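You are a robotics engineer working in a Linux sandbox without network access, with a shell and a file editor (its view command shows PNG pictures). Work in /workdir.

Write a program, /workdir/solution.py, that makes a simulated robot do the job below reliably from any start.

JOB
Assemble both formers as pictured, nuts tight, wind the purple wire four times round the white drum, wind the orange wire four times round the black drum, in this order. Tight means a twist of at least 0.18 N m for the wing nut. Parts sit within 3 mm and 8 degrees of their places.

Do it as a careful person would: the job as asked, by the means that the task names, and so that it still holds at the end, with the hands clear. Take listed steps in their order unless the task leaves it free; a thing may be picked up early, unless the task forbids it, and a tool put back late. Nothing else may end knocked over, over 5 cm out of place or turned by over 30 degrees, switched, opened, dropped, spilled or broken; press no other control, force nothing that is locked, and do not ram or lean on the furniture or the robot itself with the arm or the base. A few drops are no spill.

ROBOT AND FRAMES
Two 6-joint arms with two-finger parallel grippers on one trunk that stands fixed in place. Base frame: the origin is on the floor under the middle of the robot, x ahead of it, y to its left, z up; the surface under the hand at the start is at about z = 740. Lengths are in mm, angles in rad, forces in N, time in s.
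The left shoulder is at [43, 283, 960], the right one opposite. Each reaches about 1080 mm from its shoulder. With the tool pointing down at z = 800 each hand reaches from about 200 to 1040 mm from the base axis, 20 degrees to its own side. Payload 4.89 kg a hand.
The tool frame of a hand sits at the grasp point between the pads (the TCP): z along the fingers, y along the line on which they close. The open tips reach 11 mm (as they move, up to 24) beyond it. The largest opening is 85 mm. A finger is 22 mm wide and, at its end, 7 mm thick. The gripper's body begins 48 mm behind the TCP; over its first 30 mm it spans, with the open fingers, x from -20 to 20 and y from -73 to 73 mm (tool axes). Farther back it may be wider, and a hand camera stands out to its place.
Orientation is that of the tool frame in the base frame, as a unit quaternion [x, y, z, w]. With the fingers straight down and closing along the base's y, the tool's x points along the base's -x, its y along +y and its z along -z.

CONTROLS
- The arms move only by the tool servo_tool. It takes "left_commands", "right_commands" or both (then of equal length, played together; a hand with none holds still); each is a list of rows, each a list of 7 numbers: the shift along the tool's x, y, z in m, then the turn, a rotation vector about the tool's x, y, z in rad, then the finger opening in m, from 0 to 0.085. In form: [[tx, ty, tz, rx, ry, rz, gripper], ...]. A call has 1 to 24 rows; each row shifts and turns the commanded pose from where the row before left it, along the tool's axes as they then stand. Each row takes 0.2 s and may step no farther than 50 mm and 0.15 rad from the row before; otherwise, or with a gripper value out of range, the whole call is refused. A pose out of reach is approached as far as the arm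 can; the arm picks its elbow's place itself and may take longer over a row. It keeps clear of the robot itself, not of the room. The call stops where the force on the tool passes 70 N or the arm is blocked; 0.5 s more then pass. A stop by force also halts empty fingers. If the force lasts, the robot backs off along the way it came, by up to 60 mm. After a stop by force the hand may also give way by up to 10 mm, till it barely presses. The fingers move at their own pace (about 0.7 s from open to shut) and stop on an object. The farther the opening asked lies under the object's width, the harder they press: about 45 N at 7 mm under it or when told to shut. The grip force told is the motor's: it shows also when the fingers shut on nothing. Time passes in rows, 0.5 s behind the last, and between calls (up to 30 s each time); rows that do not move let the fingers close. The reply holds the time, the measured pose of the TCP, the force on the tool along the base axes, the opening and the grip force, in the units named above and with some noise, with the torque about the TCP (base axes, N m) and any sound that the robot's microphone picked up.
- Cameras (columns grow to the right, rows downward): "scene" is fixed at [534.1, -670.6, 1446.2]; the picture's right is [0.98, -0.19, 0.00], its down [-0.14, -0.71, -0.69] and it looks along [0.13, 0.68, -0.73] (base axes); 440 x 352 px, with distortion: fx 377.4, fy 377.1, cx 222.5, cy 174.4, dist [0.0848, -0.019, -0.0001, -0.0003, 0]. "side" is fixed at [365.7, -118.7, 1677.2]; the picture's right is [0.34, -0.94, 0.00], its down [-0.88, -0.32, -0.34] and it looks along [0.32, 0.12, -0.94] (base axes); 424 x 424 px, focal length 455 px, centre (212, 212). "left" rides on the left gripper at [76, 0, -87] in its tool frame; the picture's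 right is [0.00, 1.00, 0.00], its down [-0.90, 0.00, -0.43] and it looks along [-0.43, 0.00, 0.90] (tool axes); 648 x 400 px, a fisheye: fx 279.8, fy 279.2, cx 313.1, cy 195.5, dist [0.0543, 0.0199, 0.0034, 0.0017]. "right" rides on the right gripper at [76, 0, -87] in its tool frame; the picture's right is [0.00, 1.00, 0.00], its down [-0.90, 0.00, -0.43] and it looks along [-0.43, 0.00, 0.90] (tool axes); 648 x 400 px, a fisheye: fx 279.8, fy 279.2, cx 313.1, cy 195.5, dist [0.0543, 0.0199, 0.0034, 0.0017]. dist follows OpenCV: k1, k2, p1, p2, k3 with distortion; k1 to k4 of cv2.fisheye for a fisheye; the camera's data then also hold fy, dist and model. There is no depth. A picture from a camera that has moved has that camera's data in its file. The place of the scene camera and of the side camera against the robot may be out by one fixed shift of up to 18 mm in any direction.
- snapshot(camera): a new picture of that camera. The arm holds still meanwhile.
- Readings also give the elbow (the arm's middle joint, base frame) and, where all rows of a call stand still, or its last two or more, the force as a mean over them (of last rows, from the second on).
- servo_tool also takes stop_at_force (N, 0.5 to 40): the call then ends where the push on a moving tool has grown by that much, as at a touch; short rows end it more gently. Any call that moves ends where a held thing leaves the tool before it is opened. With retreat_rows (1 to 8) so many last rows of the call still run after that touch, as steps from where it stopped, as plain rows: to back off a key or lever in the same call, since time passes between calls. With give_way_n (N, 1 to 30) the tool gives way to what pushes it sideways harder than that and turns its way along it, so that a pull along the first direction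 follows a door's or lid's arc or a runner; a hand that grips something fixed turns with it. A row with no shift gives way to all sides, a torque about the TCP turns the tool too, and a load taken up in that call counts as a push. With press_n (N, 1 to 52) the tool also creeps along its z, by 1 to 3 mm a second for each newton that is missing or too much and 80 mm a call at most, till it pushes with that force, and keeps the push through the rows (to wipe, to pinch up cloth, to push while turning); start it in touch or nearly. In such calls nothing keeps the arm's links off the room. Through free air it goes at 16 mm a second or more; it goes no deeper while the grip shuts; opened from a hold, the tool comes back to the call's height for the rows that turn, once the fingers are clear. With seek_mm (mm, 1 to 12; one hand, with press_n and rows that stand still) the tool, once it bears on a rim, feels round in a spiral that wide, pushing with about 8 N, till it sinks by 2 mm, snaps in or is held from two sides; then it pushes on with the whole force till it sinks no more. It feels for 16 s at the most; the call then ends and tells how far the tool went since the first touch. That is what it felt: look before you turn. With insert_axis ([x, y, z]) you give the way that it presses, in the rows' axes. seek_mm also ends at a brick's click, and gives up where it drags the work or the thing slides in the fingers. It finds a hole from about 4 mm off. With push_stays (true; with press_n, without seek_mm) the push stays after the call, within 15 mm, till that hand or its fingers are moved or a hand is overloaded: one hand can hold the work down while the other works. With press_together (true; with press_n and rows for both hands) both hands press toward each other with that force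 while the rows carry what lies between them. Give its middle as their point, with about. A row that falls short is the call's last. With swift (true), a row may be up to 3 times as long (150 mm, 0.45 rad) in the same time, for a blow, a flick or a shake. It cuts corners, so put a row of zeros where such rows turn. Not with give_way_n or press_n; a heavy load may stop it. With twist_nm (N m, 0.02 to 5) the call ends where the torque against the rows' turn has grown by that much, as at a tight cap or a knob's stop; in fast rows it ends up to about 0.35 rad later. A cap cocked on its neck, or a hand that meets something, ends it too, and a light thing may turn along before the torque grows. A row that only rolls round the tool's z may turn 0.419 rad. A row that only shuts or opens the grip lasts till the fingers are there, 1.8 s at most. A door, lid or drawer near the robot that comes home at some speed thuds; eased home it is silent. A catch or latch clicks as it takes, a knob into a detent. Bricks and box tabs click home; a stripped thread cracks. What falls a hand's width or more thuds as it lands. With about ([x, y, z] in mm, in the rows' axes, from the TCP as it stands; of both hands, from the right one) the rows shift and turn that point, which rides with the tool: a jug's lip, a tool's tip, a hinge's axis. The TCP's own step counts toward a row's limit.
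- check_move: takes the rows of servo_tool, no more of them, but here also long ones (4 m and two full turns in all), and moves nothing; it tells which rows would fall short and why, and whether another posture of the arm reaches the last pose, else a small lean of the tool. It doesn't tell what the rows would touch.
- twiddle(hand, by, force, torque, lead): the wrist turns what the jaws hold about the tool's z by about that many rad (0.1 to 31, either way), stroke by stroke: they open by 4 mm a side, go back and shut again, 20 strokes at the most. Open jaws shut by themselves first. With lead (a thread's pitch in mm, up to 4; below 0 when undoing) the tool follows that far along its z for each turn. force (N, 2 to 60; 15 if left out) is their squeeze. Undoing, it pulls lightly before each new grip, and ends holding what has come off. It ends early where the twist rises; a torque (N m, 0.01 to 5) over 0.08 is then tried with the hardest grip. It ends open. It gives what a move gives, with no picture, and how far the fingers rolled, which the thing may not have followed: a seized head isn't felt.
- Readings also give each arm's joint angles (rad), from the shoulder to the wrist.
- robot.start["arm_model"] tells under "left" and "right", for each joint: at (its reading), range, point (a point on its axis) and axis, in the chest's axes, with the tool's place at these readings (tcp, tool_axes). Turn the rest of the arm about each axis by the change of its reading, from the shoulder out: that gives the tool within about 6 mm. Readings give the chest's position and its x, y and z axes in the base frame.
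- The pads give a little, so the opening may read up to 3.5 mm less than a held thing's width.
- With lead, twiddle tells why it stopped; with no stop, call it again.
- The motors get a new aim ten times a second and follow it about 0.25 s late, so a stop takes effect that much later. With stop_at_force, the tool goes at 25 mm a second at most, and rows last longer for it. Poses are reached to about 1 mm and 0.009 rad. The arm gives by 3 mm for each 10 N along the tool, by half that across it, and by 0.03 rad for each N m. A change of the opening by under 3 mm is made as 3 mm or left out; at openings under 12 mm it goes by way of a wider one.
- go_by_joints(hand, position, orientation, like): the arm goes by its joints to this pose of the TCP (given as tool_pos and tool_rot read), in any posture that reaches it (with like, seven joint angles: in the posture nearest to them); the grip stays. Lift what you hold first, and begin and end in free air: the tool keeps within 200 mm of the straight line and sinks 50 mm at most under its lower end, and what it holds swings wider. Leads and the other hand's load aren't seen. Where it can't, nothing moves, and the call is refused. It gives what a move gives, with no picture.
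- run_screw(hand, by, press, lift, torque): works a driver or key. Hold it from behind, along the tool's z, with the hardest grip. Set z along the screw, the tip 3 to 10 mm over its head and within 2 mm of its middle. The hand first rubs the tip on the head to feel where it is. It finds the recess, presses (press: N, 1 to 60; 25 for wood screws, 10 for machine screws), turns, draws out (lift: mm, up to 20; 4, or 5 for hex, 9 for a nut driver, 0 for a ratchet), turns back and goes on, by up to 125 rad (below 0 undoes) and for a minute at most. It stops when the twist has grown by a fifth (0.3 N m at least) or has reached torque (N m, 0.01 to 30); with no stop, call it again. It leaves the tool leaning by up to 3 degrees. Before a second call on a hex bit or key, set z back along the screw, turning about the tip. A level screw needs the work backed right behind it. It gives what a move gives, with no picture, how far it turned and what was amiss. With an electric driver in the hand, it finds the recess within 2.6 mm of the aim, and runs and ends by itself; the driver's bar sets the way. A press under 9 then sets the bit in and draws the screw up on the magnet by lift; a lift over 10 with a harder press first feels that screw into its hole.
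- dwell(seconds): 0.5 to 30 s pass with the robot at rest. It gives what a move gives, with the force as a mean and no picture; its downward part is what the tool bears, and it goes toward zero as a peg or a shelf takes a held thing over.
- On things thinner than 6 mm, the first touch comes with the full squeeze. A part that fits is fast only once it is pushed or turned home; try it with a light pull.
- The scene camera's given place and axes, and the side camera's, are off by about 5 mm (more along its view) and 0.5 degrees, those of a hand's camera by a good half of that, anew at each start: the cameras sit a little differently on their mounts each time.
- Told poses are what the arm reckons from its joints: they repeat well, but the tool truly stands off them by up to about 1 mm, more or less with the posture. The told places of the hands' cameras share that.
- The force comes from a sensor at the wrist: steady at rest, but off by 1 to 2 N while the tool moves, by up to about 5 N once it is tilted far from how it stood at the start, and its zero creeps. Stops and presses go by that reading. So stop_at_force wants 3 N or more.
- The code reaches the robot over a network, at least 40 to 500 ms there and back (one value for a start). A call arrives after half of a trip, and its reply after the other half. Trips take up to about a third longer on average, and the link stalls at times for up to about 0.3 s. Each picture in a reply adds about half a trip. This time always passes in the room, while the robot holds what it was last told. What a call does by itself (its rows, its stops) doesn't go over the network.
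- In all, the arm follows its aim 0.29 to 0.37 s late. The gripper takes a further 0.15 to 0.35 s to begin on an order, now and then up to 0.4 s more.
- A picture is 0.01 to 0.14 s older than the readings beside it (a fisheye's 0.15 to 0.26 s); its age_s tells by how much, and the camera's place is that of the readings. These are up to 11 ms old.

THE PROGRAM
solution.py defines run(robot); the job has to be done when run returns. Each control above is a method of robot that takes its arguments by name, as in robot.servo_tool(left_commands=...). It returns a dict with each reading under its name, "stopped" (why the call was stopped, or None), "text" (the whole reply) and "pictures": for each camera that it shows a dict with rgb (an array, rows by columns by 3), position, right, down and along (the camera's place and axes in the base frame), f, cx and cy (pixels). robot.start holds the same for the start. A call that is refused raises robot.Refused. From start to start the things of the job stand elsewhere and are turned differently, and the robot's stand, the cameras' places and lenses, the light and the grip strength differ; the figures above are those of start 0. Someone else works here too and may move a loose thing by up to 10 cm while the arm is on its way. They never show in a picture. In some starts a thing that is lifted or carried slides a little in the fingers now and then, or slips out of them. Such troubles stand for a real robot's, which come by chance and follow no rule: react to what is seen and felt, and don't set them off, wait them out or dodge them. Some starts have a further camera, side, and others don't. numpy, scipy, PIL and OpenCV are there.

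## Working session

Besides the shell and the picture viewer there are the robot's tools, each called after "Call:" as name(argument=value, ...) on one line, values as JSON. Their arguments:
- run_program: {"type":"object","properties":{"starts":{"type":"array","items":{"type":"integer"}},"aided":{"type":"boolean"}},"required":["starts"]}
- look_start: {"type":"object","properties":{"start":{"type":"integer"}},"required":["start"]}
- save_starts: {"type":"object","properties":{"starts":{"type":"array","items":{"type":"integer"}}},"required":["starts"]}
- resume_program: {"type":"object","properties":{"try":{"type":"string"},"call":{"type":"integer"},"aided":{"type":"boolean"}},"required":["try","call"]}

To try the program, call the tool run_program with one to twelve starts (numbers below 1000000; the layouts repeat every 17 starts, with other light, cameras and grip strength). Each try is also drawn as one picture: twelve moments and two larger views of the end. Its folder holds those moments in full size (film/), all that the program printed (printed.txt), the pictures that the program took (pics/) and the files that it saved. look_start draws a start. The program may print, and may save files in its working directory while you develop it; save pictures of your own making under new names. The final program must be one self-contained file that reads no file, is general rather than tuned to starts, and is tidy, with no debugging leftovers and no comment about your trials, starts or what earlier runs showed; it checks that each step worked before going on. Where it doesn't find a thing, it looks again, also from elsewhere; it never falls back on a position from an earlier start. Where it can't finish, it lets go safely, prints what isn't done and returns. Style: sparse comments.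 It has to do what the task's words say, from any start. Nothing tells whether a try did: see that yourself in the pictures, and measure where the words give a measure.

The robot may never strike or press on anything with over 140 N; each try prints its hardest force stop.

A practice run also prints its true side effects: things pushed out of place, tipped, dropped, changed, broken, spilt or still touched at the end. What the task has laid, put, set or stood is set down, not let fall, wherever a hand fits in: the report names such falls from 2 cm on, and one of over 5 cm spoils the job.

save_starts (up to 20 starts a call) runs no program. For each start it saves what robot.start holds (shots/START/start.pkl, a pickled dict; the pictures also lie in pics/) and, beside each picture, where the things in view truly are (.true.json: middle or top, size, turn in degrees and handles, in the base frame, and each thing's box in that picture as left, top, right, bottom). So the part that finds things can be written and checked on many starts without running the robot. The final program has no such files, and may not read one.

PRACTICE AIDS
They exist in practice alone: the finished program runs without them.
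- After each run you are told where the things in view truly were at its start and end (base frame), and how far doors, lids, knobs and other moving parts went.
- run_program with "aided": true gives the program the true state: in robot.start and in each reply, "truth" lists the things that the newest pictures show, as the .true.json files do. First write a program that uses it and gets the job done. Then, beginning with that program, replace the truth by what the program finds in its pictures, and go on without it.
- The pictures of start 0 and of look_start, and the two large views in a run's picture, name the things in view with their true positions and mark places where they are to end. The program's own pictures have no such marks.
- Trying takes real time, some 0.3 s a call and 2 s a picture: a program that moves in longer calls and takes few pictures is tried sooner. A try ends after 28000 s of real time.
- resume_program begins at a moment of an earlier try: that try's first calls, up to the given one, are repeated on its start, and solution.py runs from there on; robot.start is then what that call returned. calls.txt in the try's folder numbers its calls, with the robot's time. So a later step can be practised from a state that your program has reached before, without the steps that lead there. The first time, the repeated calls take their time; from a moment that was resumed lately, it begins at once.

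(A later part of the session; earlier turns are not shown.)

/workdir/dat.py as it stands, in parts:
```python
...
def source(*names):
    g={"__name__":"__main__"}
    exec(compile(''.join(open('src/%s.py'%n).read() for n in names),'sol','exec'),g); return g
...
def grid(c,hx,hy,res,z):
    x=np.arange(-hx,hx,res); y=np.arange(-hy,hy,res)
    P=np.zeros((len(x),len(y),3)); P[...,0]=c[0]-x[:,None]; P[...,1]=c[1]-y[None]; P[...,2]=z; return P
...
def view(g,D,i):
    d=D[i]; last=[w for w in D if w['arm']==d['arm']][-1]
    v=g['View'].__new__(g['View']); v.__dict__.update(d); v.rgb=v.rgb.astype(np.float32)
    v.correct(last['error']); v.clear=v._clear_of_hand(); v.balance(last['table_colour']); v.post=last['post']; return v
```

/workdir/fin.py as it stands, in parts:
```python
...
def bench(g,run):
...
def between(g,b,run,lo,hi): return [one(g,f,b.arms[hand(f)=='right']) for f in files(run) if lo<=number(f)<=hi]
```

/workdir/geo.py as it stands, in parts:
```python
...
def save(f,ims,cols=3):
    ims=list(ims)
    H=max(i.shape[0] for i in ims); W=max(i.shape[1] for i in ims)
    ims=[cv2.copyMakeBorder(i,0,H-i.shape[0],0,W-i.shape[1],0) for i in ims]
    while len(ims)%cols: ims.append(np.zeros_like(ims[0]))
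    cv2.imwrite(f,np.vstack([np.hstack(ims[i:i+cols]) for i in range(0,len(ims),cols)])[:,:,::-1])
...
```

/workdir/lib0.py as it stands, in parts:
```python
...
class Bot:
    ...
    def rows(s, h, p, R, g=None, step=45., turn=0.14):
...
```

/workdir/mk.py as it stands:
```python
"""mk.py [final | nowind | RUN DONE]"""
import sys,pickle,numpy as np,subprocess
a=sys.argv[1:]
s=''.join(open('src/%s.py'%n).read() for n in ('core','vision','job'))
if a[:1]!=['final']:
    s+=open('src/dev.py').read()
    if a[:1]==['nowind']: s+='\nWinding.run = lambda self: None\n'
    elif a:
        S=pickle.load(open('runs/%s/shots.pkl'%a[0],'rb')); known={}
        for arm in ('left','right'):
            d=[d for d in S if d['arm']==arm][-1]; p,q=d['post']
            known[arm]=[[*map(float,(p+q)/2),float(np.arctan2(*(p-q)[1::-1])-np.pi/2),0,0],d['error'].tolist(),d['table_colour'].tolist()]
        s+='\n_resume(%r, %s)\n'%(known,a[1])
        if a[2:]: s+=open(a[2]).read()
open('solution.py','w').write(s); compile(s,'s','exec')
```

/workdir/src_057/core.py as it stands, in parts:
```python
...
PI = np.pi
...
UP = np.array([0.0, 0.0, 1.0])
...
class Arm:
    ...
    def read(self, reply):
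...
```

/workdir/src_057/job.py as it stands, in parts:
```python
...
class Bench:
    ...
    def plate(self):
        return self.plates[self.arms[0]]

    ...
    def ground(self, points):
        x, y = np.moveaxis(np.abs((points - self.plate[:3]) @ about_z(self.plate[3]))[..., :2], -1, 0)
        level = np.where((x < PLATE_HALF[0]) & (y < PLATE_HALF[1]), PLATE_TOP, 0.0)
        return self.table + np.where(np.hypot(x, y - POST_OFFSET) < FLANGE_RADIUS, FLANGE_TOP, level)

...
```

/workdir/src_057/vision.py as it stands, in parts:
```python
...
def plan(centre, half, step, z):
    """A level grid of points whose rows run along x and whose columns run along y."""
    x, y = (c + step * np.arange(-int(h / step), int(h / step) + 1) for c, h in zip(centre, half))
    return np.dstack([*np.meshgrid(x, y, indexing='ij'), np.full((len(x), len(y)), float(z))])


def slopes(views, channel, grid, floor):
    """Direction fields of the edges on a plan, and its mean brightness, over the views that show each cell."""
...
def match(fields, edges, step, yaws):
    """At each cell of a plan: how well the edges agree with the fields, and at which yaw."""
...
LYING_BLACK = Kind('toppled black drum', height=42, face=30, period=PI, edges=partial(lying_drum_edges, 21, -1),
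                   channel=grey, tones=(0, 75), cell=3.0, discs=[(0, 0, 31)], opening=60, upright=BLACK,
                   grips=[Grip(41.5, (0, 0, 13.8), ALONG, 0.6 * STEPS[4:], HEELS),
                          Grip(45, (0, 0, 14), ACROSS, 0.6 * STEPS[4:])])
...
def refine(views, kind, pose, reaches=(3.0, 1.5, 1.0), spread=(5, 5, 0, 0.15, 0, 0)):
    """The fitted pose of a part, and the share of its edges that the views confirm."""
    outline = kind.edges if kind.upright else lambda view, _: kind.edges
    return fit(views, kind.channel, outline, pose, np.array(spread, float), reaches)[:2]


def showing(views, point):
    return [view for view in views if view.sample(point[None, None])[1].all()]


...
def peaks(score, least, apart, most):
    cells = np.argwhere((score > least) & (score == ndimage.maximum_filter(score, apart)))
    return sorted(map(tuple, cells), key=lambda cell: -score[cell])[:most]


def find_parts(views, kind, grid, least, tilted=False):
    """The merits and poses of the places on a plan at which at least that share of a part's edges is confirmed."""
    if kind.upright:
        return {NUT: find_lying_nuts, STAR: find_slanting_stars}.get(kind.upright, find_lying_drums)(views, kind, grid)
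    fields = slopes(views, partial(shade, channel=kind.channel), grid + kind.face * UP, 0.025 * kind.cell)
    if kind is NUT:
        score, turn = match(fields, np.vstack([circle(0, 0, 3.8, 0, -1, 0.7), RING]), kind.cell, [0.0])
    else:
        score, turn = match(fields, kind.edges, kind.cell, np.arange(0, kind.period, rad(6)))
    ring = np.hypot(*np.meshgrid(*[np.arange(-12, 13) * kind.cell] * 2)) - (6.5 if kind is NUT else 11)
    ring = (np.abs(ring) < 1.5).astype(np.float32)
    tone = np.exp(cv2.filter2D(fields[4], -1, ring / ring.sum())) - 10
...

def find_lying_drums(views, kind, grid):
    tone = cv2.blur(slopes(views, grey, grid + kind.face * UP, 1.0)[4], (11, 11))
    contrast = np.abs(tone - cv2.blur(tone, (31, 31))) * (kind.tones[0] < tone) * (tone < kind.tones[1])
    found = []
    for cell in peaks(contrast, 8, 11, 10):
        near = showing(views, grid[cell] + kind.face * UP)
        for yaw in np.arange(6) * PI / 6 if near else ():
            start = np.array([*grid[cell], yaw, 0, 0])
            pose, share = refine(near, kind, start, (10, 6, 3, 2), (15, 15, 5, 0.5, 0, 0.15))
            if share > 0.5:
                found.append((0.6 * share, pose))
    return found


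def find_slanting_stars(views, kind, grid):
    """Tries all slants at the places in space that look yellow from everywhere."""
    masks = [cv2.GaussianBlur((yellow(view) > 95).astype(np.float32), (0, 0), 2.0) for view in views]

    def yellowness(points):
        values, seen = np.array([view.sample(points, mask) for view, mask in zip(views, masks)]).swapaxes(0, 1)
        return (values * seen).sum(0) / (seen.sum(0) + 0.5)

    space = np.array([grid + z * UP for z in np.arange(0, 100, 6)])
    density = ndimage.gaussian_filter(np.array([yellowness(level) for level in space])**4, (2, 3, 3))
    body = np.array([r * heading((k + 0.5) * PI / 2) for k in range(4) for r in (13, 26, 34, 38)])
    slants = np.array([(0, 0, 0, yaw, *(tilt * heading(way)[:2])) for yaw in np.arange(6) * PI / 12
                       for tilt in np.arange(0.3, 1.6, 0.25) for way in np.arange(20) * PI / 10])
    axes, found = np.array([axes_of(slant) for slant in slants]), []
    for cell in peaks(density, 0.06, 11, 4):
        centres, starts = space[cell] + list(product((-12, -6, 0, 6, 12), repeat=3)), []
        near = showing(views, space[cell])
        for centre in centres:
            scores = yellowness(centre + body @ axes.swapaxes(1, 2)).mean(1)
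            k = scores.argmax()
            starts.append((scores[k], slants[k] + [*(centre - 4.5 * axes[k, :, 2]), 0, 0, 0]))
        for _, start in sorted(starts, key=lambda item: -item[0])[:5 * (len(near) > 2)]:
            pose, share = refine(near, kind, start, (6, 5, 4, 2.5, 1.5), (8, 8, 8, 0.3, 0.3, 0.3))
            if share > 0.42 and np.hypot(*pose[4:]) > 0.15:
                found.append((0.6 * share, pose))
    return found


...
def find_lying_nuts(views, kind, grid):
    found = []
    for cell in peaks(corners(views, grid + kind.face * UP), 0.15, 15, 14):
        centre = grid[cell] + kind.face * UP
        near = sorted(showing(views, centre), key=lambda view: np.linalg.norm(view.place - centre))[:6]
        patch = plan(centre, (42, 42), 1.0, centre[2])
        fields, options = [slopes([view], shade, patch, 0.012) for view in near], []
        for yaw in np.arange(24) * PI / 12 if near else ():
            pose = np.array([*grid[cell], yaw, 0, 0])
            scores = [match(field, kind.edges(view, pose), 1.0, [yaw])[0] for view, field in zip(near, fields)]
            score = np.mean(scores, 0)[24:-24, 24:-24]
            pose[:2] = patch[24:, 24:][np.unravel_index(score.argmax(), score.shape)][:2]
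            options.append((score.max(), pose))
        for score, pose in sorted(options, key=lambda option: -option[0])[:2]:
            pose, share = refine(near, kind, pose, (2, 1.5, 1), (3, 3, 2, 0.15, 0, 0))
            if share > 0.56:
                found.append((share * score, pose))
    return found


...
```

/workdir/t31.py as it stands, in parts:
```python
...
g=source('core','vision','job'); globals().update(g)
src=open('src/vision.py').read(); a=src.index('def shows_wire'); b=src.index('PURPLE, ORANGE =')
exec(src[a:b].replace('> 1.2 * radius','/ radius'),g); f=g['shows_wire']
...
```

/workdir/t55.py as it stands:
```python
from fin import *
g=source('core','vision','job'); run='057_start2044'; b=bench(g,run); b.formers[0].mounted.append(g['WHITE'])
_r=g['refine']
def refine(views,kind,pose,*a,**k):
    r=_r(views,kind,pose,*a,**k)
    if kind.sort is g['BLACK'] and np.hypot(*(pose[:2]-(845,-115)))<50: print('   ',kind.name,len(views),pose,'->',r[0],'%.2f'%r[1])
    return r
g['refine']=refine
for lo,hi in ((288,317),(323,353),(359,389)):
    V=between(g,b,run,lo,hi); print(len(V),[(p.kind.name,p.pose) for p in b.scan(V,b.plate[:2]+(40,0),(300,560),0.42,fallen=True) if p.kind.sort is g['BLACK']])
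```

View /workdir/v/c1.png

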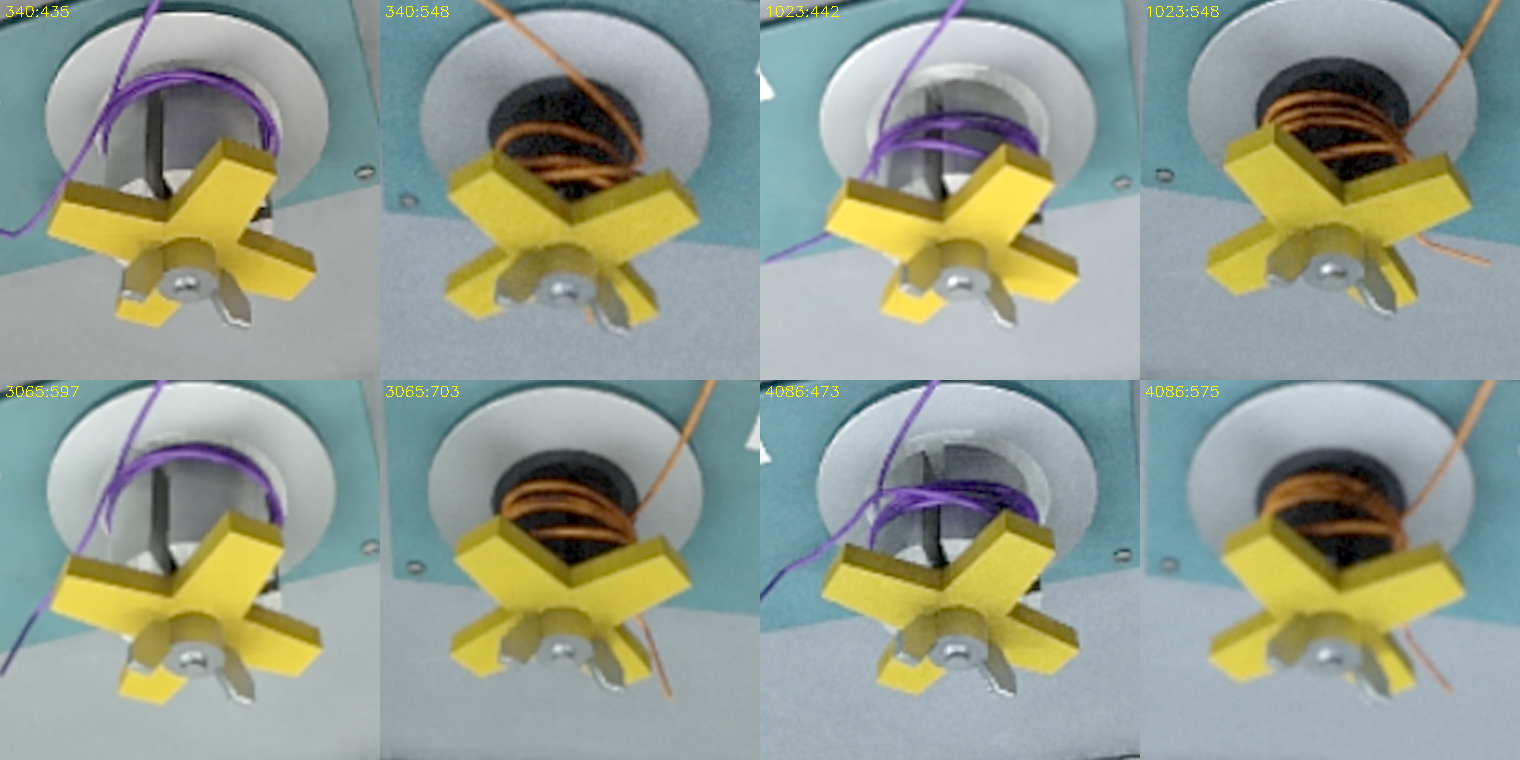

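View /workdir/v/c2.png

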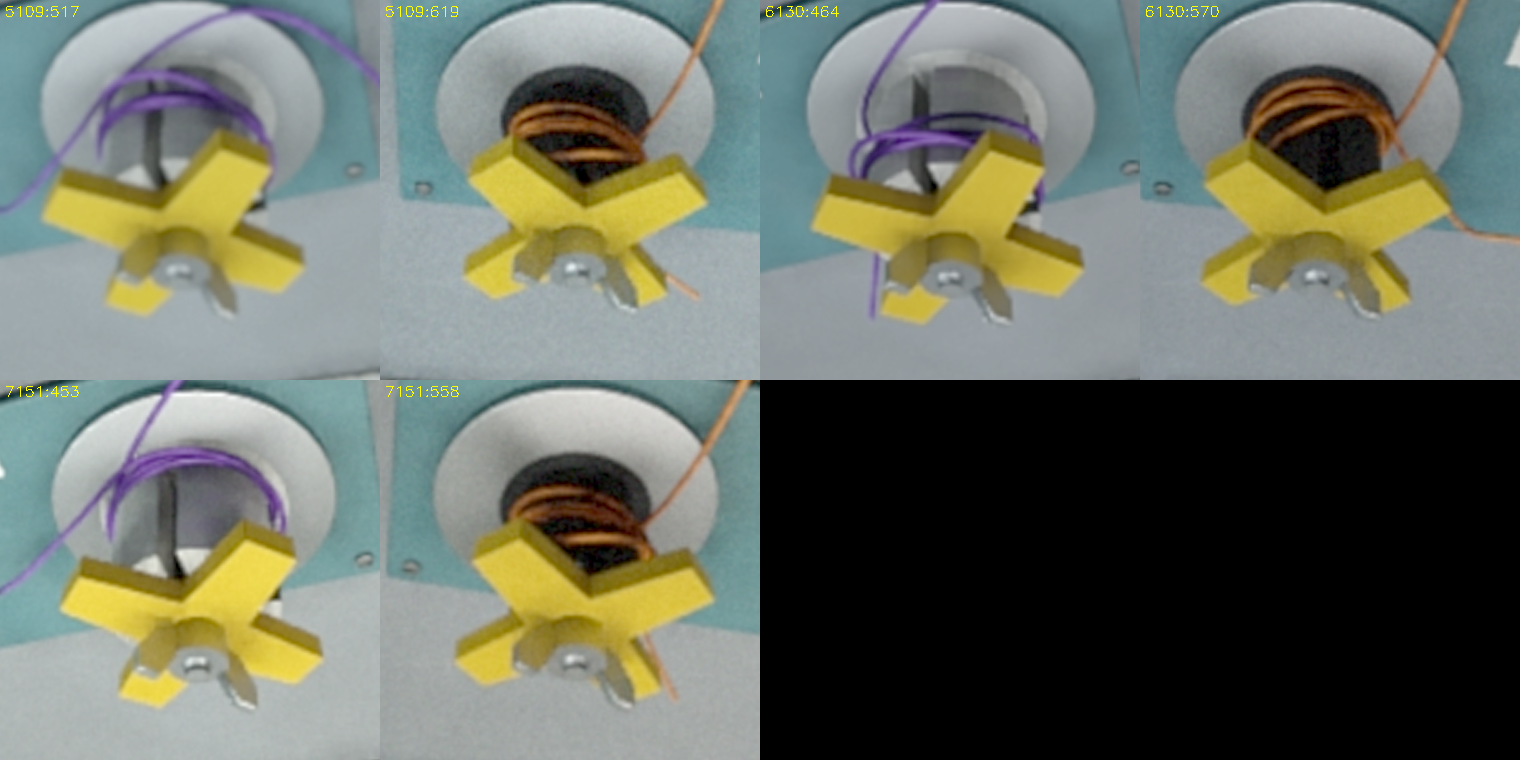

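```bash
cd /workdir && python mk.py final && cp solution.py solution_057_final.py && time python t55.py 2>&1 | tail -40
```

```text
    black drum 9 [ 839.85 -117.73  747.28    0.      0.      0.  ] -> [ 840.21 -118.46  747.28   -0.05    0.      0.  ] 0.34
    black drum 9 [ 840.21 -118.46  747.28   -0.05    0.      0.  ] -> [835.04 -99.68 749.88  -0.04   0.42   0.15] 0.40
10 []
    black drum 6 [ 811.35 -107.23  747.28    0.52    0.      0.  ] -> [ 811.03 -107.74  747.28    0.6     0.      0.  ] 0.36
    black drum 6 [ 811.03 -107.74  747.28    0.6     0.      0.  ] -> [ 812.81 -106.21  743.5     0.72    0.06   -0.06] 0.38
    black drum 6 [830.85 -87.73 747.28   1.15   0.     0.  ] -> [831.07 -88.16 747.28   1.21   0.     0.  ] 0.36
    black drum 6 [831.07 -88.16 747.28   1.21   0.     0.  ] -> [837.52 -97.22 748.09   1.16  -0.18   0.12] 0.36
    black drum 7 [ 839.85 -117.73  747.28    0.      0.      0.  ] -> [ 840.36 -117.92  747.28   -0.05    0.      0.  ] 0.33
    black drum 7 [ 840.36 -117.92  747.28   -0.05    0.      0.  ] -> [ 832.97 -101.01  748.44    0.07    0.41    0.17] 0.40
    toppled black drum 7 [ 827.85 -101.23  747.28    0.      0.      0.  ] -> [ 840.69 -104.02  743.74    0.08    0.     -0.19] 0.26
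    toppled black drum 7 [ 827.85 -101.23  747.28    0.52    0.      0.  ] -> [ 831.22 -106.6   747.53    0.43    0.      0.24] 0.24
    toppled black drum 7 [ 827.85 -101.23  747.28    1.05    0.      0.  ] -> [ 832.28 -108.61  745.48    0.91    0.      0.06] 0.30
    toppled black drum 7 [ 827.85 -101.23  747.28    1.57    0.      0.  ] -> [ 831.26 -108.23  742.98    1.64    0.     -0.07] 0.33
    toppled black drum 7 [ 827.85 -101.23  747.28    2.09    0.      0.  ] -> [ 830.34 -104.14  746.32    2.09    0.     -0.33] 0.25
    toppled black drum 7 [ 827.85 -101.23  747.28    2.62    0.      0.  ] -> [ 831.15 -102.4   749.96    2.63    0.     -0.28] 0.25
10 []
    black drum 8 [ 839.85 -120.73  747.28    1.36    0.      0.  ] -> [ 840.43 -121.31  747.28    1.39    0.      0.  ] 0.30
    black drum 8 [ 840.43 -121.31  747.28    1.39    0.      0.  ] -> [ 843.   -121.4   746.88    1.15   -0.02   -0.04] 0.31
    toppled black drum 8 [ 830.85 -116.23  747.28    0.      0.      0.  ] -> [ 835.12 -115.59  742.82   -0.03    0.      0.16] 0.22
    toppled black drum 8 [ 830.85 -116.23  747.28    0.52    0.      0.  ] -> [ 838.79 -112.92  747.25    0.74    0.      0.02] 0.81
    toppled black drum 8 [ 830.85 -116.23  747.28    1.05    0.      0.  ] -> [ 842.52 -110.44  745.59    0.89    0.     -0.21] 0.53
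    toppled black drum 8 [ 830.85 -116.23  747.28    1.57    0.      0.  ] -> [ 833.68 -109.67  741.61    1.61    0.     -0.21] 0.24
    toppled black drum 8 [ 830.85 -116.23  747.28    2.09    0.      0.  ] -> [ 833.3  -111.62  743.85    2.01    0.     -0.17] 0.23
    toppled black drum 8 [ 830.85 -116.23  747.28    2.62    0.      0.  ] -> [ 833.66 -111.63  742.5     2.3     0.     -0.34] 0.26
10 [('toppled black drum', array([ 838.79, -112.92,  747.25,    0.74,    0.  ,    0.02]))]
real	1m13.500s
user	1m15.819s
sys	0m0.719s
```

```bash
cd /workdir && cat > t56.py <<'E'
from fin import *
import cv2
g=source('core','vision','job'); run='057_start2044'; b=bench(g,run); b.formers[0].mounted.append(g['WHITE'])
globals().update({k:g[k] for k in ('slopes','grey','plan','peaks','UP','LYING_BLACK')})
kind=LYING_BLACK; rows=[]
for lo,hi in ((288,317),(323,353),(359,389)):
    V=between(g,b,run,lo,hi); grid=plan(b.plate[:2]+(40,0),(300,560),kind.cell,b.table); grid[...,2]=b.ground(grid)
    raw=slopes(V,grey,grid+kind.face*UP,1.0)[4]; tone=cv2.blur(raw,(11,11))
    contrast=np.abs(tone-cv2.blur(tone,(31,31)))*(kind.tones[0]<tone)*(tone<kind.tones[1])
    P=peaks(contrast,8,11,30); print([(int(grid[c][0]),int(grid[c][1]),int(contrast[c]),int(tone[c])) for c in P])
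    rows.append(np.hstack([raw.clip(0,160)*1.5,contrast*4]).clip(0,255).astype(np.uint8))
Image.fromarray(cv2.resize(np.vstack(rows),None,fx=2,fy=2)).save('v/a.png')
E
python t56.py
```

```text
[(542, -515, 54, 1), (542, -569, 53, 1), (542, -386, 51, 1), (545, -551, 49, 0), (542, 12, 46, 10), (542, -284, 45, 2), (542, -182, 45, 16), (794, -179, 43, 49), (542, 372, 39, 1), (542, 147, 39, 2), (551, -332, 38, 0), (1091, -200, 38, 44), (542, 237, 38, 0), (542, 429, 37, 1), (830, -116, 34, 26), (1091, -239, 34, 54), (1082, -104, 33, 67), (578, -350, 18, 74), (581, -332, 18, 74), (1046, 153, 17, 73), (575, -368, 17, 74), (581, 216, 14, 64), (575, 9, 13, 74), (578, 423, 12, 62), (797, -38, 9, 74)]
[(794, -176, 50, 40), (1091, -206, 44, 43), (542, -155, 38, 1), (605, -71, 36, 2), (1091, -92, 36, 62), (827, -101, 36, 21), (542, 12, 30, 1), (617, -29, 17, 73), (1058, 156, 17, 73), (830, -20, 12, 74), (788, -35, 12, 74), (542, 54, 10, 67), (590, 477, 10, 54), (590, 339, 8, 59), (884, 174, 8, 74)]
[(1091, -194, 43, 48), (797, -185, 41, 58), (1094, -86, 40, 64), (830, -116, 36, 28), (677, -632, 23, 53), (590, 483, 20, 32), (1052, 153, 18, 70), (803, 105, 15, 71), (1142, 171, 12, 61), (602, -632, 8, 62)]
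```

View /workdir/v/a.png

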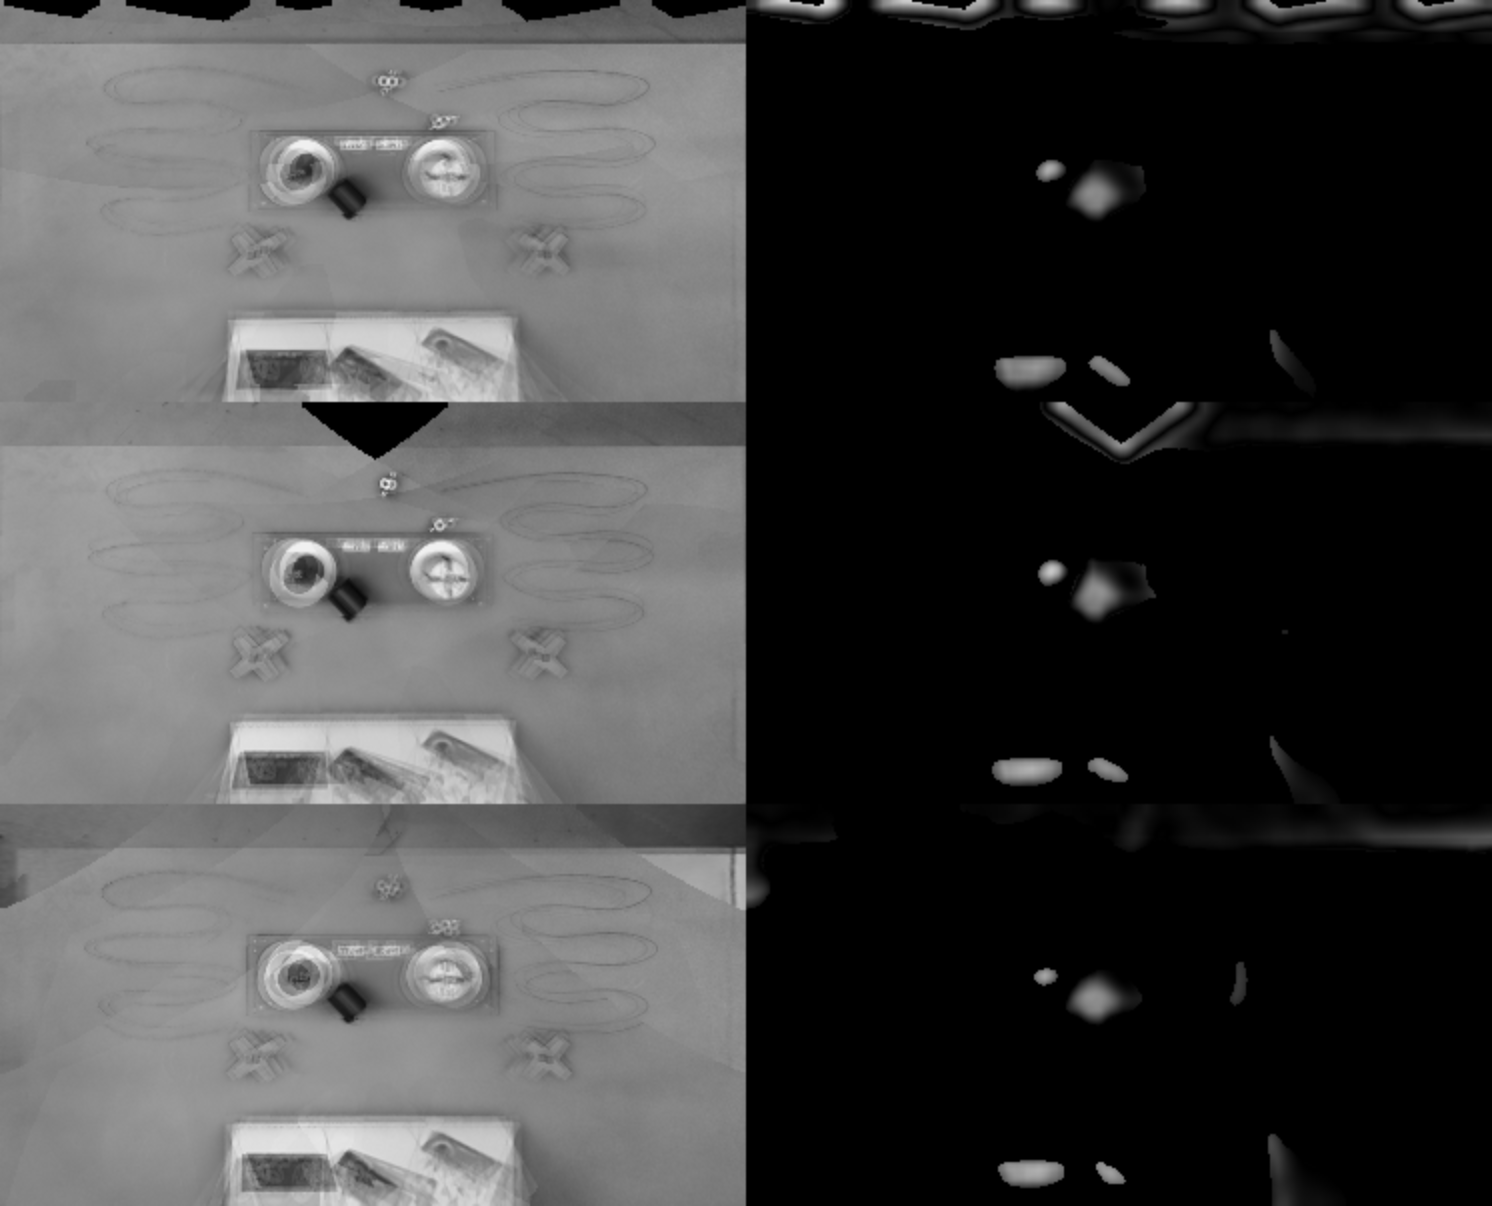

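```bash
cd /workdir && grep -l "LYING\|lying" t*.py x*.py; grep -c "toppled .* drum" runs/*/log.txt | grep -v ":0"; cat dat.py; cat t48.py; grep -n "search\|shots" src/dev.py
```

```text
t21.py
t22.py
t23.py
t24.py
t44.py
t56.py
x3.py
runs/036_start27/log.txt:43
runs/037_start29/log.txt:6
runs/037_start31/log.txt:6
runs/040_start35/log.txt:6
runs/055_start17/log.txt:7
import pickle, glob, types, numpy as np, cv2
from geo import save
def source(*names):
    g={"__name__":"__main__"}
    exec(compile(''.join(open('src/%s.py'%n).read() for n in names),'sol','exec'),g); return g
def views(g,f):
    out=[]
    for d in pickle.load(open(f,'rb')):
        arm=types.SimpleNamespace(pos=d['pos'],rot=d['rot'],gap=d['gap'],camera_error=np.zeros(6),table_colour=np.full(3,125.))
        v=g['View'](d['pic'],arm); v.tag=d['tag']; v.arm=d['arm']; v.truth=d.get('truth'); out.append(v)
    return out
def show(v,mask=True):
    im=v.rgb.astype(np.uint8).copy()
    if mask: cv2.drawContours(im,cv2.findContours(v.clear,cv2.RETR_LIST,cv2.CHAIN_APPROX_SIMPLE)[0],-1,(255,0,0),1)
    cv2.putText(im,v.arm[0]+' '+v.tag,(4,16),0,0.6,(255,255,0),1); return im
FS=sorted(glob.glob('runs/02[23]_start*/data.pkl'),key=lambda f:int(f.split('start')[1].split('/')[0]))
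def num(f): return int(f.split('start')[1].split('/')[0])
def grid(c,hx,hy,res,z):
    x=np.arange(-hx,hx,res); y=np.arange(-hy,hy,res)
    P=np.zeros((len(x),len(y),3)); P[...,0]=c[0]-x[:,None]; P[...,1]=c[1]-y[None]; P[...,2]=z; return P
def u8(a): return np.clip(a,0,255).astype(np.uint8)
def target(v):
    name=v.tag[6:]; d=np.array([0,np.sin(0.0),0])
    c=[t for t in v.truth if t['name']==name]
    want=v.centre+[0,-70]
    return min(c,key=lambda t:np.linalg.norm(v.project(np.array(t['centre'],float))-want)) if c else None

def ready(g,f):
    cal=pickle.load(open('cal.pkl','rb')); V=views(g,f)
    for arm in ('left','right'):
        W=[v for v in V if v.arm==arm]; pose,err=cal[num(f),arm]
        c,ok=W[0].sample(g['plan'](pose,(150,330),5,740)); col=np.median(c[ok],0)
        for v in W: v.correct(err); v.balance(col); v.plate=pose
    return V

def shots(g,run):
    out=[]
    for d in pickle.load(open('runs/%s/shots.pkl'%run,'rb')):
        v=g['View'].__new__(g['View']); v.__dict__.update(d); v.rgb=v.rgb.astype(np.float32)
        v.clear=v._clear_of_hand(); v.balance(d['table_colour']); out.append(v)
    for v in out:
        last=[w for w in out if w.arm==v.arm][-1]
        v.correct(last.error); v.balance(last.table_colour); v.post=last.post
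    return out

def raw(run): return pickle.load(open('runs/%s/shots.pkl'%run,'rb'))
def view(g,D,i):
    d=D[i]; last=[w for w in D if w['arm']==d['arm']][-1]
    v=g['View'].__new__(g['View']); v.__dict__.update(d); v.rgb=v.rgb.astype(np.float32)
    v.correct(last['error']); v.clear=v._clear_of_hand(); v.balance(last['table_colour']); v.post=last['post']; return v
from dat import *
import sys,os
from PIL import Image
g=source('core','vision','job'); ims=[]
for spec in sys.argv[2:]:
    run,idx=spec.split(':'); run=os.path.basename(glob.glob('runs/'+run+'*')[0]); D=raw(run)
    for i in (map(int,idx.split(',')) if idx[0].isdigit() else [i for i,d in enumerate(D) if d['tag'].endswith(idx.strip('*'))]):
        d=D[i]; v=view(g,D,i); post=v.post[d['arm']=='right']; c=post+[0,0,35]
        z=c-v.place; z/=np.linalg.norm(z); x=np.cross(z,[0,0,1]); x/=np.linalg.norm(x); y=np.cross(z,x)
        a=np.arange(-55,55,0.25); P=c+a[None,:,None]*x+a[:,None,None]*y
        im=u8(255*(v.sample(P)[0].clip(0)/255)**0.6).copy(); cv2.putText(im,'%s:%d'%(run,i),(4,16),0,0.5,(255,255,0),1); ims.append(im)
n=int(sys.argv[1])
while len(ims)%n: ims.append(0*ims[0])
Image.fromarray(np.vstack([np.hstack(ims[i:i+n]) for i in range(0,len(ims),n)])).save('v/a.png')
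5:_run, _shots, _now = run, [], [0.0]
68:    _shots.append(d)
69:    print('%6.1f        picture %d' % (_now[0], len(_shots) - 1), file=_log, flush=True)
156:    pickle.dump(_shots, open('shots.pkl', 'wb'))
```

```bash
cd /workdir && cat t22.py | head -30; sed -n 55,72p src/dev.py; for r in 036_start27 037_start29 037_start31 040_start35 055_start17 055_start18 055_start21 055_start24; do echo == $r; grep -n "search\|toppled .* drum" runs/$r/log.txt | cut -c1-170 | head -7; done
```

```text
from dat import *
g=source('core','vision','job'); globals().update({k:v for k,v in g.items() if not k.startswith('__')})
LAY=pickle.load(open('layouts.pkl','rb')); st=pickle.load(open('shots/0/start.pkl','rb')); robot=types.SimpleNamespace(start=st)
K={'white drum':WHITE,'black drum':BLACK,'keeper star':STAR,'wing nut':NUT}
rng=np.random.default_rng(0); np.set_printoptions(precision=2,suppress=True)
class Stop(Exception): pass
for n in sorted(LAY):
  for fi,lk in ((0,LYING_WHITE),(1,LYING_BLACK),(1,LYING_NUT)):
    pl,lf,T=LAY[n]; b=Bench(robot); b.plates={a:pl for a in b.arms}; b.leaflet=pl[0]+230
    b.parts=[Part(K[t['name']],np.array([*t['centre'][:2],740,rad(t['yaw']),0,0])) for t in T if t["name"] in K]
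    f=b.formers[fi]; p=next(p for p in b.parts if p.kind is lk.upright); b.parts.remove(p)
    if lk is LYING_NUT:
        b.parts=[]
        for q in b.formers: q.mounted+= [q.drum,STAR]
    A=Assembly(b); line='%2d %s'%(n,lk.name[8:11])
    for it in range(3):
        while True:
            c=np.array([*(p.pose[:2]+rng.normal(0,55,2)),740,rng.uniform(0,2*PI),0,0])
            if b.clearance(c[:3]+circle(0,0,lk.height/2,5,0,8.)[:,:3])>0 and c[0]>540: break
        q=Part(lk,c)
        try: gr=A.best_grasp(q,f,b.arms)
        except Trouble: line+=' | NONE %s'%c[[0,1,3]]; continue
        arm=gr.arm; arm.pos=gr.pos; arm.rot=attitude(gr.yaw,gr.lean); arm.gap=gr.width
        axis=gr.yaw+PI+wrap(c[3]-gr.yaw,PI); rim=c[:3]-(16 if lk is LYING_NUT else 22.5)*heading(axis)
        R=1.0-0.5*gr.lean@heading(axis)[:2]; A.hold=Hold(arm,lk,np.array([*rim,axis,0,R]))
        bs=A.best_stand
        def spy(*a,**k): raise Stop(bs(*a,**k))
        A.best_stand=spy
        try: A.set_down(b.hands(f)[0])
        except Stop as e:


for _c in (Bench, Assembly, Winding):
    _trace(_c, *[n for n, f in vars(_c).items() if callable(f) and not n.startswith('__')
                 and n not in ('post', 'hands', 'ground', 'clearance', 'room', 'park', 'bring', 'grasps', 'wide_aims', 'orbit', 'turn', 'pinch_pose', 'looks', 'advance', 'holding', 'apart', 'from_leaflet')])
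_look, _refine = Arm.look, refine


def _looked(arm):
    view = _look(arm)
    view.tag, view.arm, view.time, view.truth = '/'.join(_stack), arm.name, _now[0], _truth[0]
    d = {k: v for k, v in vars(view).items() if k not in ('tone', 'clear')}
    d.update(rgb=view.rgb.astype(np.uint8), table_colour=arm.table_colour, error=arm.camera_error, post=[b.post(f, b.plates[arm]) for b in _benches if arm in b.plates for f in b.formers])
    _shots.append(d)
    print('%6.1f        picture %d' % (_now[0], len(_shots) - 1), file=_log, flush=True)
    return view


== 036_start27
85: 113.6       > search()
146: 211.1       > search()
263: 348.1       > search()
297: 392.3         < scan = [toppled black drum[911.33 -68.17 739.65   0.02], star[ 832.8  -122.47  739.65    0.31], star[ 805.44 -229.23  739.65    0.53], nut[620.01 -51
298: 392.3     < choose = toppled black drum[911.33 -68.17 739.65   0.02]
299: 392.3     > take(toppled black drum[911.33 -68.17 739.65   0.02], small)
300: 392.3       > best_grasp(toppled black drum[911.33 -68.17 739.65   0.02], small, [left, right])
== 037_start29
94: 105.5       > search()
162: 199.8       > search()
195: 237.0         < scan = [toppled white drum[956.28 -42.06 739.89  -0.  ], black drum[884.08  74.72 739.89   0.29], star[937.11 214.5  739.89   1.4 ], star[ 928.47 -22
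196: 237.0     < choose = toppled white drum[956.28 -42.06 739.89  -0.  ]
197: 237.0     > take(toppled white drum[956.28 -42.06 739.89  -0.  ], large)
198: 237.0       > best_grasp(toppled white drum[956.28 -42.06 739.89  -0.  ], large, [left, right])
203: 277.3       > look_closely(right, toppled white drum[956.28 -42.06 739.89  -0.  ])
== 037_start31
95: 121.1       > search()
128: 165.4         < scan = [toppled white drum[ 938.55 -146.35  739.93   -0.  ], black drum[916.39  39.72 739.93   0.61], star[ 947.04 -317.42  739.93    0.93], star[945
129: 165.4     < choose = toppled white drum[ 938.55 -146.35  739.93   -0.  ]
130: 165.4     > take(toppled white drum[ 938.55 -146.35  739.93   -0.  ], large)
131: 165.4       > best_grasp(toppled white drum[ 938.55 -146.35  739.93   -0.  ], large, [left, right])
135: 204.1       > look_closely(right, toppled white drum[ 938.55 -146.35  739.93   -0.  ])
141: 205.4       > best_grasp(toppled white drum[ 938.51 -147.    739.93   -0.01], large, [right])
== 040_start35
95: 116.2       > search()
129: 158.8         < scan = [toppled white drum[ 883.75 -172.34  739.86    0.95], black drum[620.93 -18.97 739.81   0.19], star[803.37  98.24 739.81   0.09], star[ 859.55
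130: 158.8     < choose = toppled white drum[ 883.75 -172.34  739.86    0.95]
131: 158.8     > take(toppled white drum[ 883.75 -172.34  739.86    0.95], large)
132: 158.8       > best_grasp(toppled white drum[ 883.75 -172.34  739.86    0.95], large, [left, right])
135: 191.2       > look_closely(right, toppled white drum[ 883.75 -172.34  739.86    0.95])
141: 192.4       > best_grasp(toppled white drum[ 884.47 -172.15  739.86    0.94], large, [right])
== 055_start17
107: 124.9       > search()
273: 287.9       > search()
306: 333.6         < scan = [toppled black drum[ 710.25 -303.44  739.72    1.63], star[ 838.2  -198.46  740.08    1.29], star[844.32 103.89 740.08   0.05], nut[558.51 -53
307: 333.6     < choose = toppled black drum[ 710.25 -303.44  739.72    1.63]
308: 333.6     > take(toppled black drum[ 710.25 -303.44  739.72    1.63], small)
309: 333.6       > best_grasp(toppled black drum[ 710.25 -303.44  739.72    1.63], small, [left, right])
313: 365.0       > look_closely(right, toppled black drum[ 710.25 -303.44  739.72    1.63])
== 055_start18
== 055_start21
106: 116.1       > search()
269: 269.9       > search()
310: 338.9       > search()
344: 378.6       ! search: MemoryError((46002, 7693, 2), dtype('float64'))
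== 055_start24
105: 124.9       > search()
266: 286.8       > search()
307: 358.8       > search()grep: runs/055_start18/log.txt: No such file or directory
```

```bash
cd /workdir && python - <<'E'
s=open('src/vision.py').read()
old=s[s.index('def find_lying_drums'):s.index('def find_slanting_stars')]
new='''def lying_starts(views, kind, foot, level, step):
    """The two poses near foot in which a toppled part's outline, cast on that level, matches best, with the scores."""
    patch = plan(foot, (42 * step, 42 * step), step, foot[2] + level)
    fields, options = [slopes([view], shade, patch, 0.012 * step) for view in views], []
    for yaw in np.arange(0, kind.period - 0.1, PI / 12) if views else ():
        pose = np.array([*foot, yaw, 0, 0])
        scores = [match(field, kind.edges(view, pose), step, [yaw])[0] for view, field in zip(views, fields)]
        score = np.mean(scores, 0)[24:-24, 24:-24]
        pose[:2] = patch[24:, 24:][np.unravel_index(score.argmax(), score.shape)][:2]
        options.append((score.max(), pose))
    return sorted(options, key=lambda option: -option[0])[:2]


def find_lying_drums(views, kind, grid):
    tone = slopes(views, grey, grid + kind.face * UP, 1.0)[4]
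    tone = cv2.blur(np.where(tone == 0, np.float32(100), tone), (11, 11))
    contrast = np.abs(tone - cv2.blur(tone, (31, 31))) * (kind.tones[0] < tone) * (tone < kind.tones[1])
    found = []
    for cell in peaks(contrast, 8, 11, 16):
        near = showing(views, grid[cell] + kind.face * UP)
        for _, start in lying_starts(near, kind, grid[cell], kind.height / 2, 1.5):
            pose, share = refine(near, kind, start, (8, 5, 3, 2), (10, 10, 5, 0.3, 0, 0.15))
            if share > 0.5:
                found.append((0.6 * share, pose))
    return found


'''
s=s.replace(old,new)
old=s[s.index('        patch = plan(centre, (42, 42), 1.0, centre[2])'):s.index('            pose, share = refine(near, kind, pose, (2, 1.5, 1), (3, 3, 2, 0.15, 0, 0))')]
s=s.replace(old,'        for score, pose in lying_starts(near, kind, grid[cell], kind.face, 1.0):\n')
open('src/vision.py','w').write(s)
E
cat > t57.py <<'E'
from fin import *
import sys,time,os
g=source('core','vision','job'); o={"__name__":"__main__"}
exec(''.join(open('src_057/%s.py'%n).read() for n in ('core','vision','job')),o)
def report(label,V,plate,table):
    b=g['Bench'](R); b.plates={a:plate for a in b.arms}; b.table=table
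    grid=g['plan'](plate[:2]+(40,0),(300,560),3.0,table); grid[...,2]=b.ground(grid)
    for name in ('LYING_WHITE','LYING_BLACK'):
        out=[]
        for m in (o,g):
            t=time.process_time(); F=sorted(m['find_lying_drums'](V,m[name],grid),key=lambda f:-f[0]); keep=[]
            for s,p in F:
                if all(np.hypot(*(p-q)[:2])>15 for _,q in keep): keep.append((s,p))
            out.append('%.0fs '%(time.process_time()-t)+' '.join('(%.0f %.0f %.0f y%.2f s%.2f)'%(*p[:3],p[3]%np.pi,s/.6) for s,p in keep))
        print(label,name[6],'| old',out[0],'| new',out[1],flush=True)
if sys.argv[1]=='f':
    run='057_start2044'; b=bench(g,run)
    for lo,hi in ((288,317),(323,353),(359,389)): report(run,between(g,b,run,lo,hi),b.plate,b.table)
else:
  for run in sys.argv[1:]:
    D=raw(run); idx=[i for i,d in enumerate(D) if 'search' in d['tag']]; groups=[]
    for i in idx:
        if groups and groups[-1][-1]==i-1 and len(groups[-1])<10: groups[-1].append(i)
        else: groups.append([i])
    for G in groups[:4]:
        V=[view(g,D,i) for i in G]; p,q=V[0].post; plate=np.array([*(p+q)/2,np.arctan2(*(p-q)[1::-1])-np.pi/2,0,0])
        report('%s:%d'%(run,G[0]),V,plate,plate[2])
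E
(python t57.py f; python t57.py 037_start29 037_start31 040_start35) > /tmp/a.txt 2>&1 & python t57.py 036_start27 055_start17 055_start24 > /tmp/b.txt 2>&1; wait; cat /tmp/a.txt /tmp/b.txt | cut -c1-230
```

```text
057_start2044 W | old 16s  | new 13s 
057_start2044 B | old 2s  | new 7s (839 -112 747 y0.76 s0.77)
057_start2044 W | old 17s  | new 11s 
057_start2044 B | old 10s  | new 7s (839 -112 748 y0.76 s0.75)
057_start2044 W | old 13s  | new 11s 
057_start2044 B | old 11s (839 -113 747 y0.74 s0.81) (678 -629 737 y1.57 s0.50) | new 5s (839 -113 747 y0.74 s0.80)
037_start29:17 W | old 16s  | new 9s 
037_start29:17 B | old 2s  | new 5s 
037_start29:28 W | old 16s (956 -42 741 y0.00 s0.82) | new 11s (956 -42 741 y3.14 s0.82)
037_start29:28 B | old 4s  | new 6s 
037_start29:44 W | old 17s  | new 13s 
037_start29:44 B | old 2s  | new 7s 
037_start29:55 W | old 21s  | new 12s 
037_start29:55 B | old 0s  | new 5s 
037_start31:17 W | old 18s (939 -146 740 y3.14 s0.80) | new 13s (939 -146 740 y3.14 s0.80)
037_start31:17 B | old 7s  | new 9s 
037_start31:28 W | old 25s (729 -111 744 y2.22 s0.71) | new 17s (729 -111 744 y2.23 s0.71)
037_start31:28 B | old 6s  | new 6s 
037_start31:38 W | old 18s (729 -111 744 y2.22 s0.75) | new 16s (729 -111 744 y2.22 s0.75)
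037_start31:38 B | old 4s  | new 7s 
037_start31:48 W | old 22s (729 -111 744 y2.22 s0.72) | new 12s (729 -111 744 y2.22 s0.74)
037_start31:48 B | old 7s  | new 10s 
040_start35:17 W | old 18s (884 -172 740 y0.95 s0.74) | new 14s (884 -172 740 y0.95 s0.75)
040_start35:17 B | old 4s  | new 5s 
036_start27:17 W | old 17s  | new 14s 
036_start27:17 B | old 4s  | new 4s 
036_start27:28 W | old 17s  | new 13s 
036_start27:28 B | old 6s  | new 5s 
036_start27:42 W | old 16s  | new 11s 
036_start27:42 B | old 5s (911 -68 740 y0.02 s0.95) | new 4s (911 -68 740 y0.02 s0.95)
036_start27:53 W | old 15s  | new 12s 
036_start27:53 B | old 4s (911 -69 741 y3.14 s0.93) | new 4s (911 -69 741 y3.14 s0.93)
055_start17:19 W | old 16s  | new 11s 
055_start17:19 B | old 2s  | new 4s 
055_start17:36 W | old 16s  | new 11s 
055_start17:36 B | old 10s (711 -312 740 y1.60 s0.60) | new 5s (711 -311 740 y1.62 s0.82)
055_start17:50 W | old 17s  | new 9s 
055_start17:50 B | old 12s  | new 9s (515 -668 748 y0.11 s0.53)
055_start17:63 W | old 20s  | new 18s 
055_start17:63 B | old 3s  | new 7s 
055_start24:19 W | old 21s  | new 17s 
055_start24:19 B | old 9s  | new 10s 
055_start24:36 W | old 18s  | new 14s 
055_start24:36 B | old 8s  | new 4s 
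055_start24:46 W | old 15s  | new 11s 
055_start24:46 B | old 13s  | new 7s 
```

```bash
cd /workdir && python - <<'E'
s=open('src/vision.py').read()
s=s.replace("""(10, 10, 5, 0.3, 0, 0.15))
            if share > 0.5:""","""(10, 10, 5, 0.3, 0, 0.15))
            if share > 0.58:""")
open('src/vision.py','w').write(s)
E
grep -c "toppled nut" runs/*/log.txt | grep -v ":0"; head -c 1500 runs/057_start2044/calls.txt; echo; grep -n "left the tool" runs/057_start2044/calls.txt | cut -c1-260; diff src_057/vision.py src/vision.py
```

```text
runs/035_start18/log.txt:7
runs/035_start20/log.txt:7
runs/035_start24/log.txt:7
runs/035_start27/log.txt:8
runs/036_start20/log.txt:6
runs/036_start24/log.txt:43
runs/037_start23/log.txt:31
runs/037_start29/log.txt:63
runs/040_start37/log.txt:7
runs/040_start39/log.txt:6
runs/044_start92/log.txt:17
runs/046_start117/log.txt:24
runs/054_start212/log.txt:27
1 1.9 s servo_tool
2 3.5 s servo_tool
3 4.7 s dwell
4 4.8 s snapshot
5 7.7 s servo_tool
6 8.9 s dwell
7 9.1 s snapshot
8 10.8 s servo_tool
9 11.9 s dwell
10 12.1 s snapshot
11 13.9 s servo_tool
12 15.1 s dwell
13 15.3 s snapshot
14 19.2 s servo_tool
15 20.4 s dwell
16 20.6 s snapshot
17 23.6 s servo_tool
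18 24.8 s dwell
19 25.0 s snapshot
20 28.5 s servo_tool
21 29.7 s dwell
22 29.9 s snapshot
23 32.9 s servo_tool
24 34.1 s dwell
25 34.3 s snapshot
26 39.1 s servo_tool
27 42.0 s servo_tool
28 43.2 s dwell
29 43.4 s snapshot
30 47.3 s servo_tool
31 48.5 s dwell
32 48.7 s snapshot
33 51.4 s servo_tool
34 52.6 s dwell
35 52.8 s snapshot
36 55.3 s servo_tool
37 56.5 s dwell
38 56.7 s snapshot
39 61.4 s servo_tool
40 62.6 s dwell
41 62.8 s snapshot
42 65.8 s servo_tool
43 67.0 s dwell
44 67.2 s snapshot
45 70.7 s servo_tool
46 71.9 s dwell
47 72.0 s snapshot
48 75.1 s servo_tool
49 76.3 s dwell
50 76.5 s snapshot
51 92.5 s servo_tool
52 93.7 s dwell
53 93.9 s snapshot
54 97.5 s servo_tool
55 102.6 s servo_tool
56 104.8 s servo_tool
57 107.0 s servo_tool
58 108.2 s dwell
59 109.4 s dwell
60 110.5 s servo_tool
61 112.5 s servo_tool
62 113.7 s dwell
63 113.9 s snapshot
64 115.9 s servo_tool
65 117.1 s dwell
66 117.3 s snapshot
67 119.2 s servo_tool
68 120.3 s dwell
69 120.5 s snapshot
70 123.5 s servo_tool
71 124.6 s dwell
72 124.8 s snapshot
73 128.3 s servo_tool
74 129.5 s dwell
75 129.7 s snapshot
76 134.0 s servo_tool
77 137.8 s servo_tool
78 138.9 s dwell
79 139.1 s snapshot
80 
385a386,398
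> def lying_starts(views, kind, foot, level, step):
>     """The two poses near foot in which a toppled part's outline, cast on that level, matches best, with the scores."""
>     patch = plan(foot, (42 * step, 42 * step), step, foot[2] + level)
>     fields, options = [slopes([view], shade, patch, 0.012 * step) for view in views], []
>     for yaw in np.arange(0, kind.period - 0.1, PI / 12) if views else ():
>         pose = np.array([*foot, yaw, 0, 0])
>         scores = [match(field, kind.edges(view, pose), step, [yaw])[0] for view, field in zip(views, fields)]
>         score = np.mean(scores, 0)[24:-24, 24:-24]
>         pose[:2] = patch[24:, 24:][np.unravel_index(score.argmax(), score.shape)][:2]
>         options.append((score.max(), pose))
>     return sorted(options, key=lambda option: -option[0])[:2]
> 
> 
387c400,401
<     tone = cv2.blur(slopes(views, grey, grid + kind.face * UP, 1.0)[4], (11, 11))
---
>     tone = slopes(views, grey, grid + kind.face * UP, 1.0)[4]
>     tone = cv2.blur(np.where(tone == 0, np.float32(100), tone), (11, 11))
390c404
<     for cell in peaks(contrast, 8, 11, 10):
---
>     for cell in peaks(contrast, 8, 11, 16):
392,395c406,408
<         for yaw in np.arange(6) * PI / 6 if near else ():
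<             start = np.array([*grid[cell], yaw, 0, 0])
<             pose, share = refine(near, kind, start, (10, 6, 3, 2), (15, 15, 5, 0.5, 0, 0.15))
<             if share > 0.5:
---
>         for _, start in lying_starts(near, kind, grid[cell], kind.height / 2, 1.5):
>             pose, share = refine(near, kind, start, (8, 5, 3, 2), (10, 10, 5, 0.3, 0, 0.15))
>             if share > 0.58:
444,452c457
<         patch = plan(centre, (42, 42), 1.0, centre[2])
<         fields, options = [slopes([view], shade, patch, 0.012) for view in near], []
<         for yaw in np.arange(24) * PI / 12 if near else ():
<             pose = np.array([*grid[cell], yaw, 0, 0])
<             scores = [match(field, kind.edges(view, pose), 1.0, [yaw])[0] for view, field in zip(near, fields)]
<             score = np.mean(scores, 0)[24:-24, 24:-24]
<             pose[:2] = patch[24:, 24:][np.unravel_index(score.argmax(), score.shape)][:2]
<             options.append((score.max(), pose))
<         for score, pose in sorted(options, key=lambda option: -option[0])[:2]:
---
>         for score, pose in lying_starts(near, kind, grid[cell], kind.face, 1.0):
```

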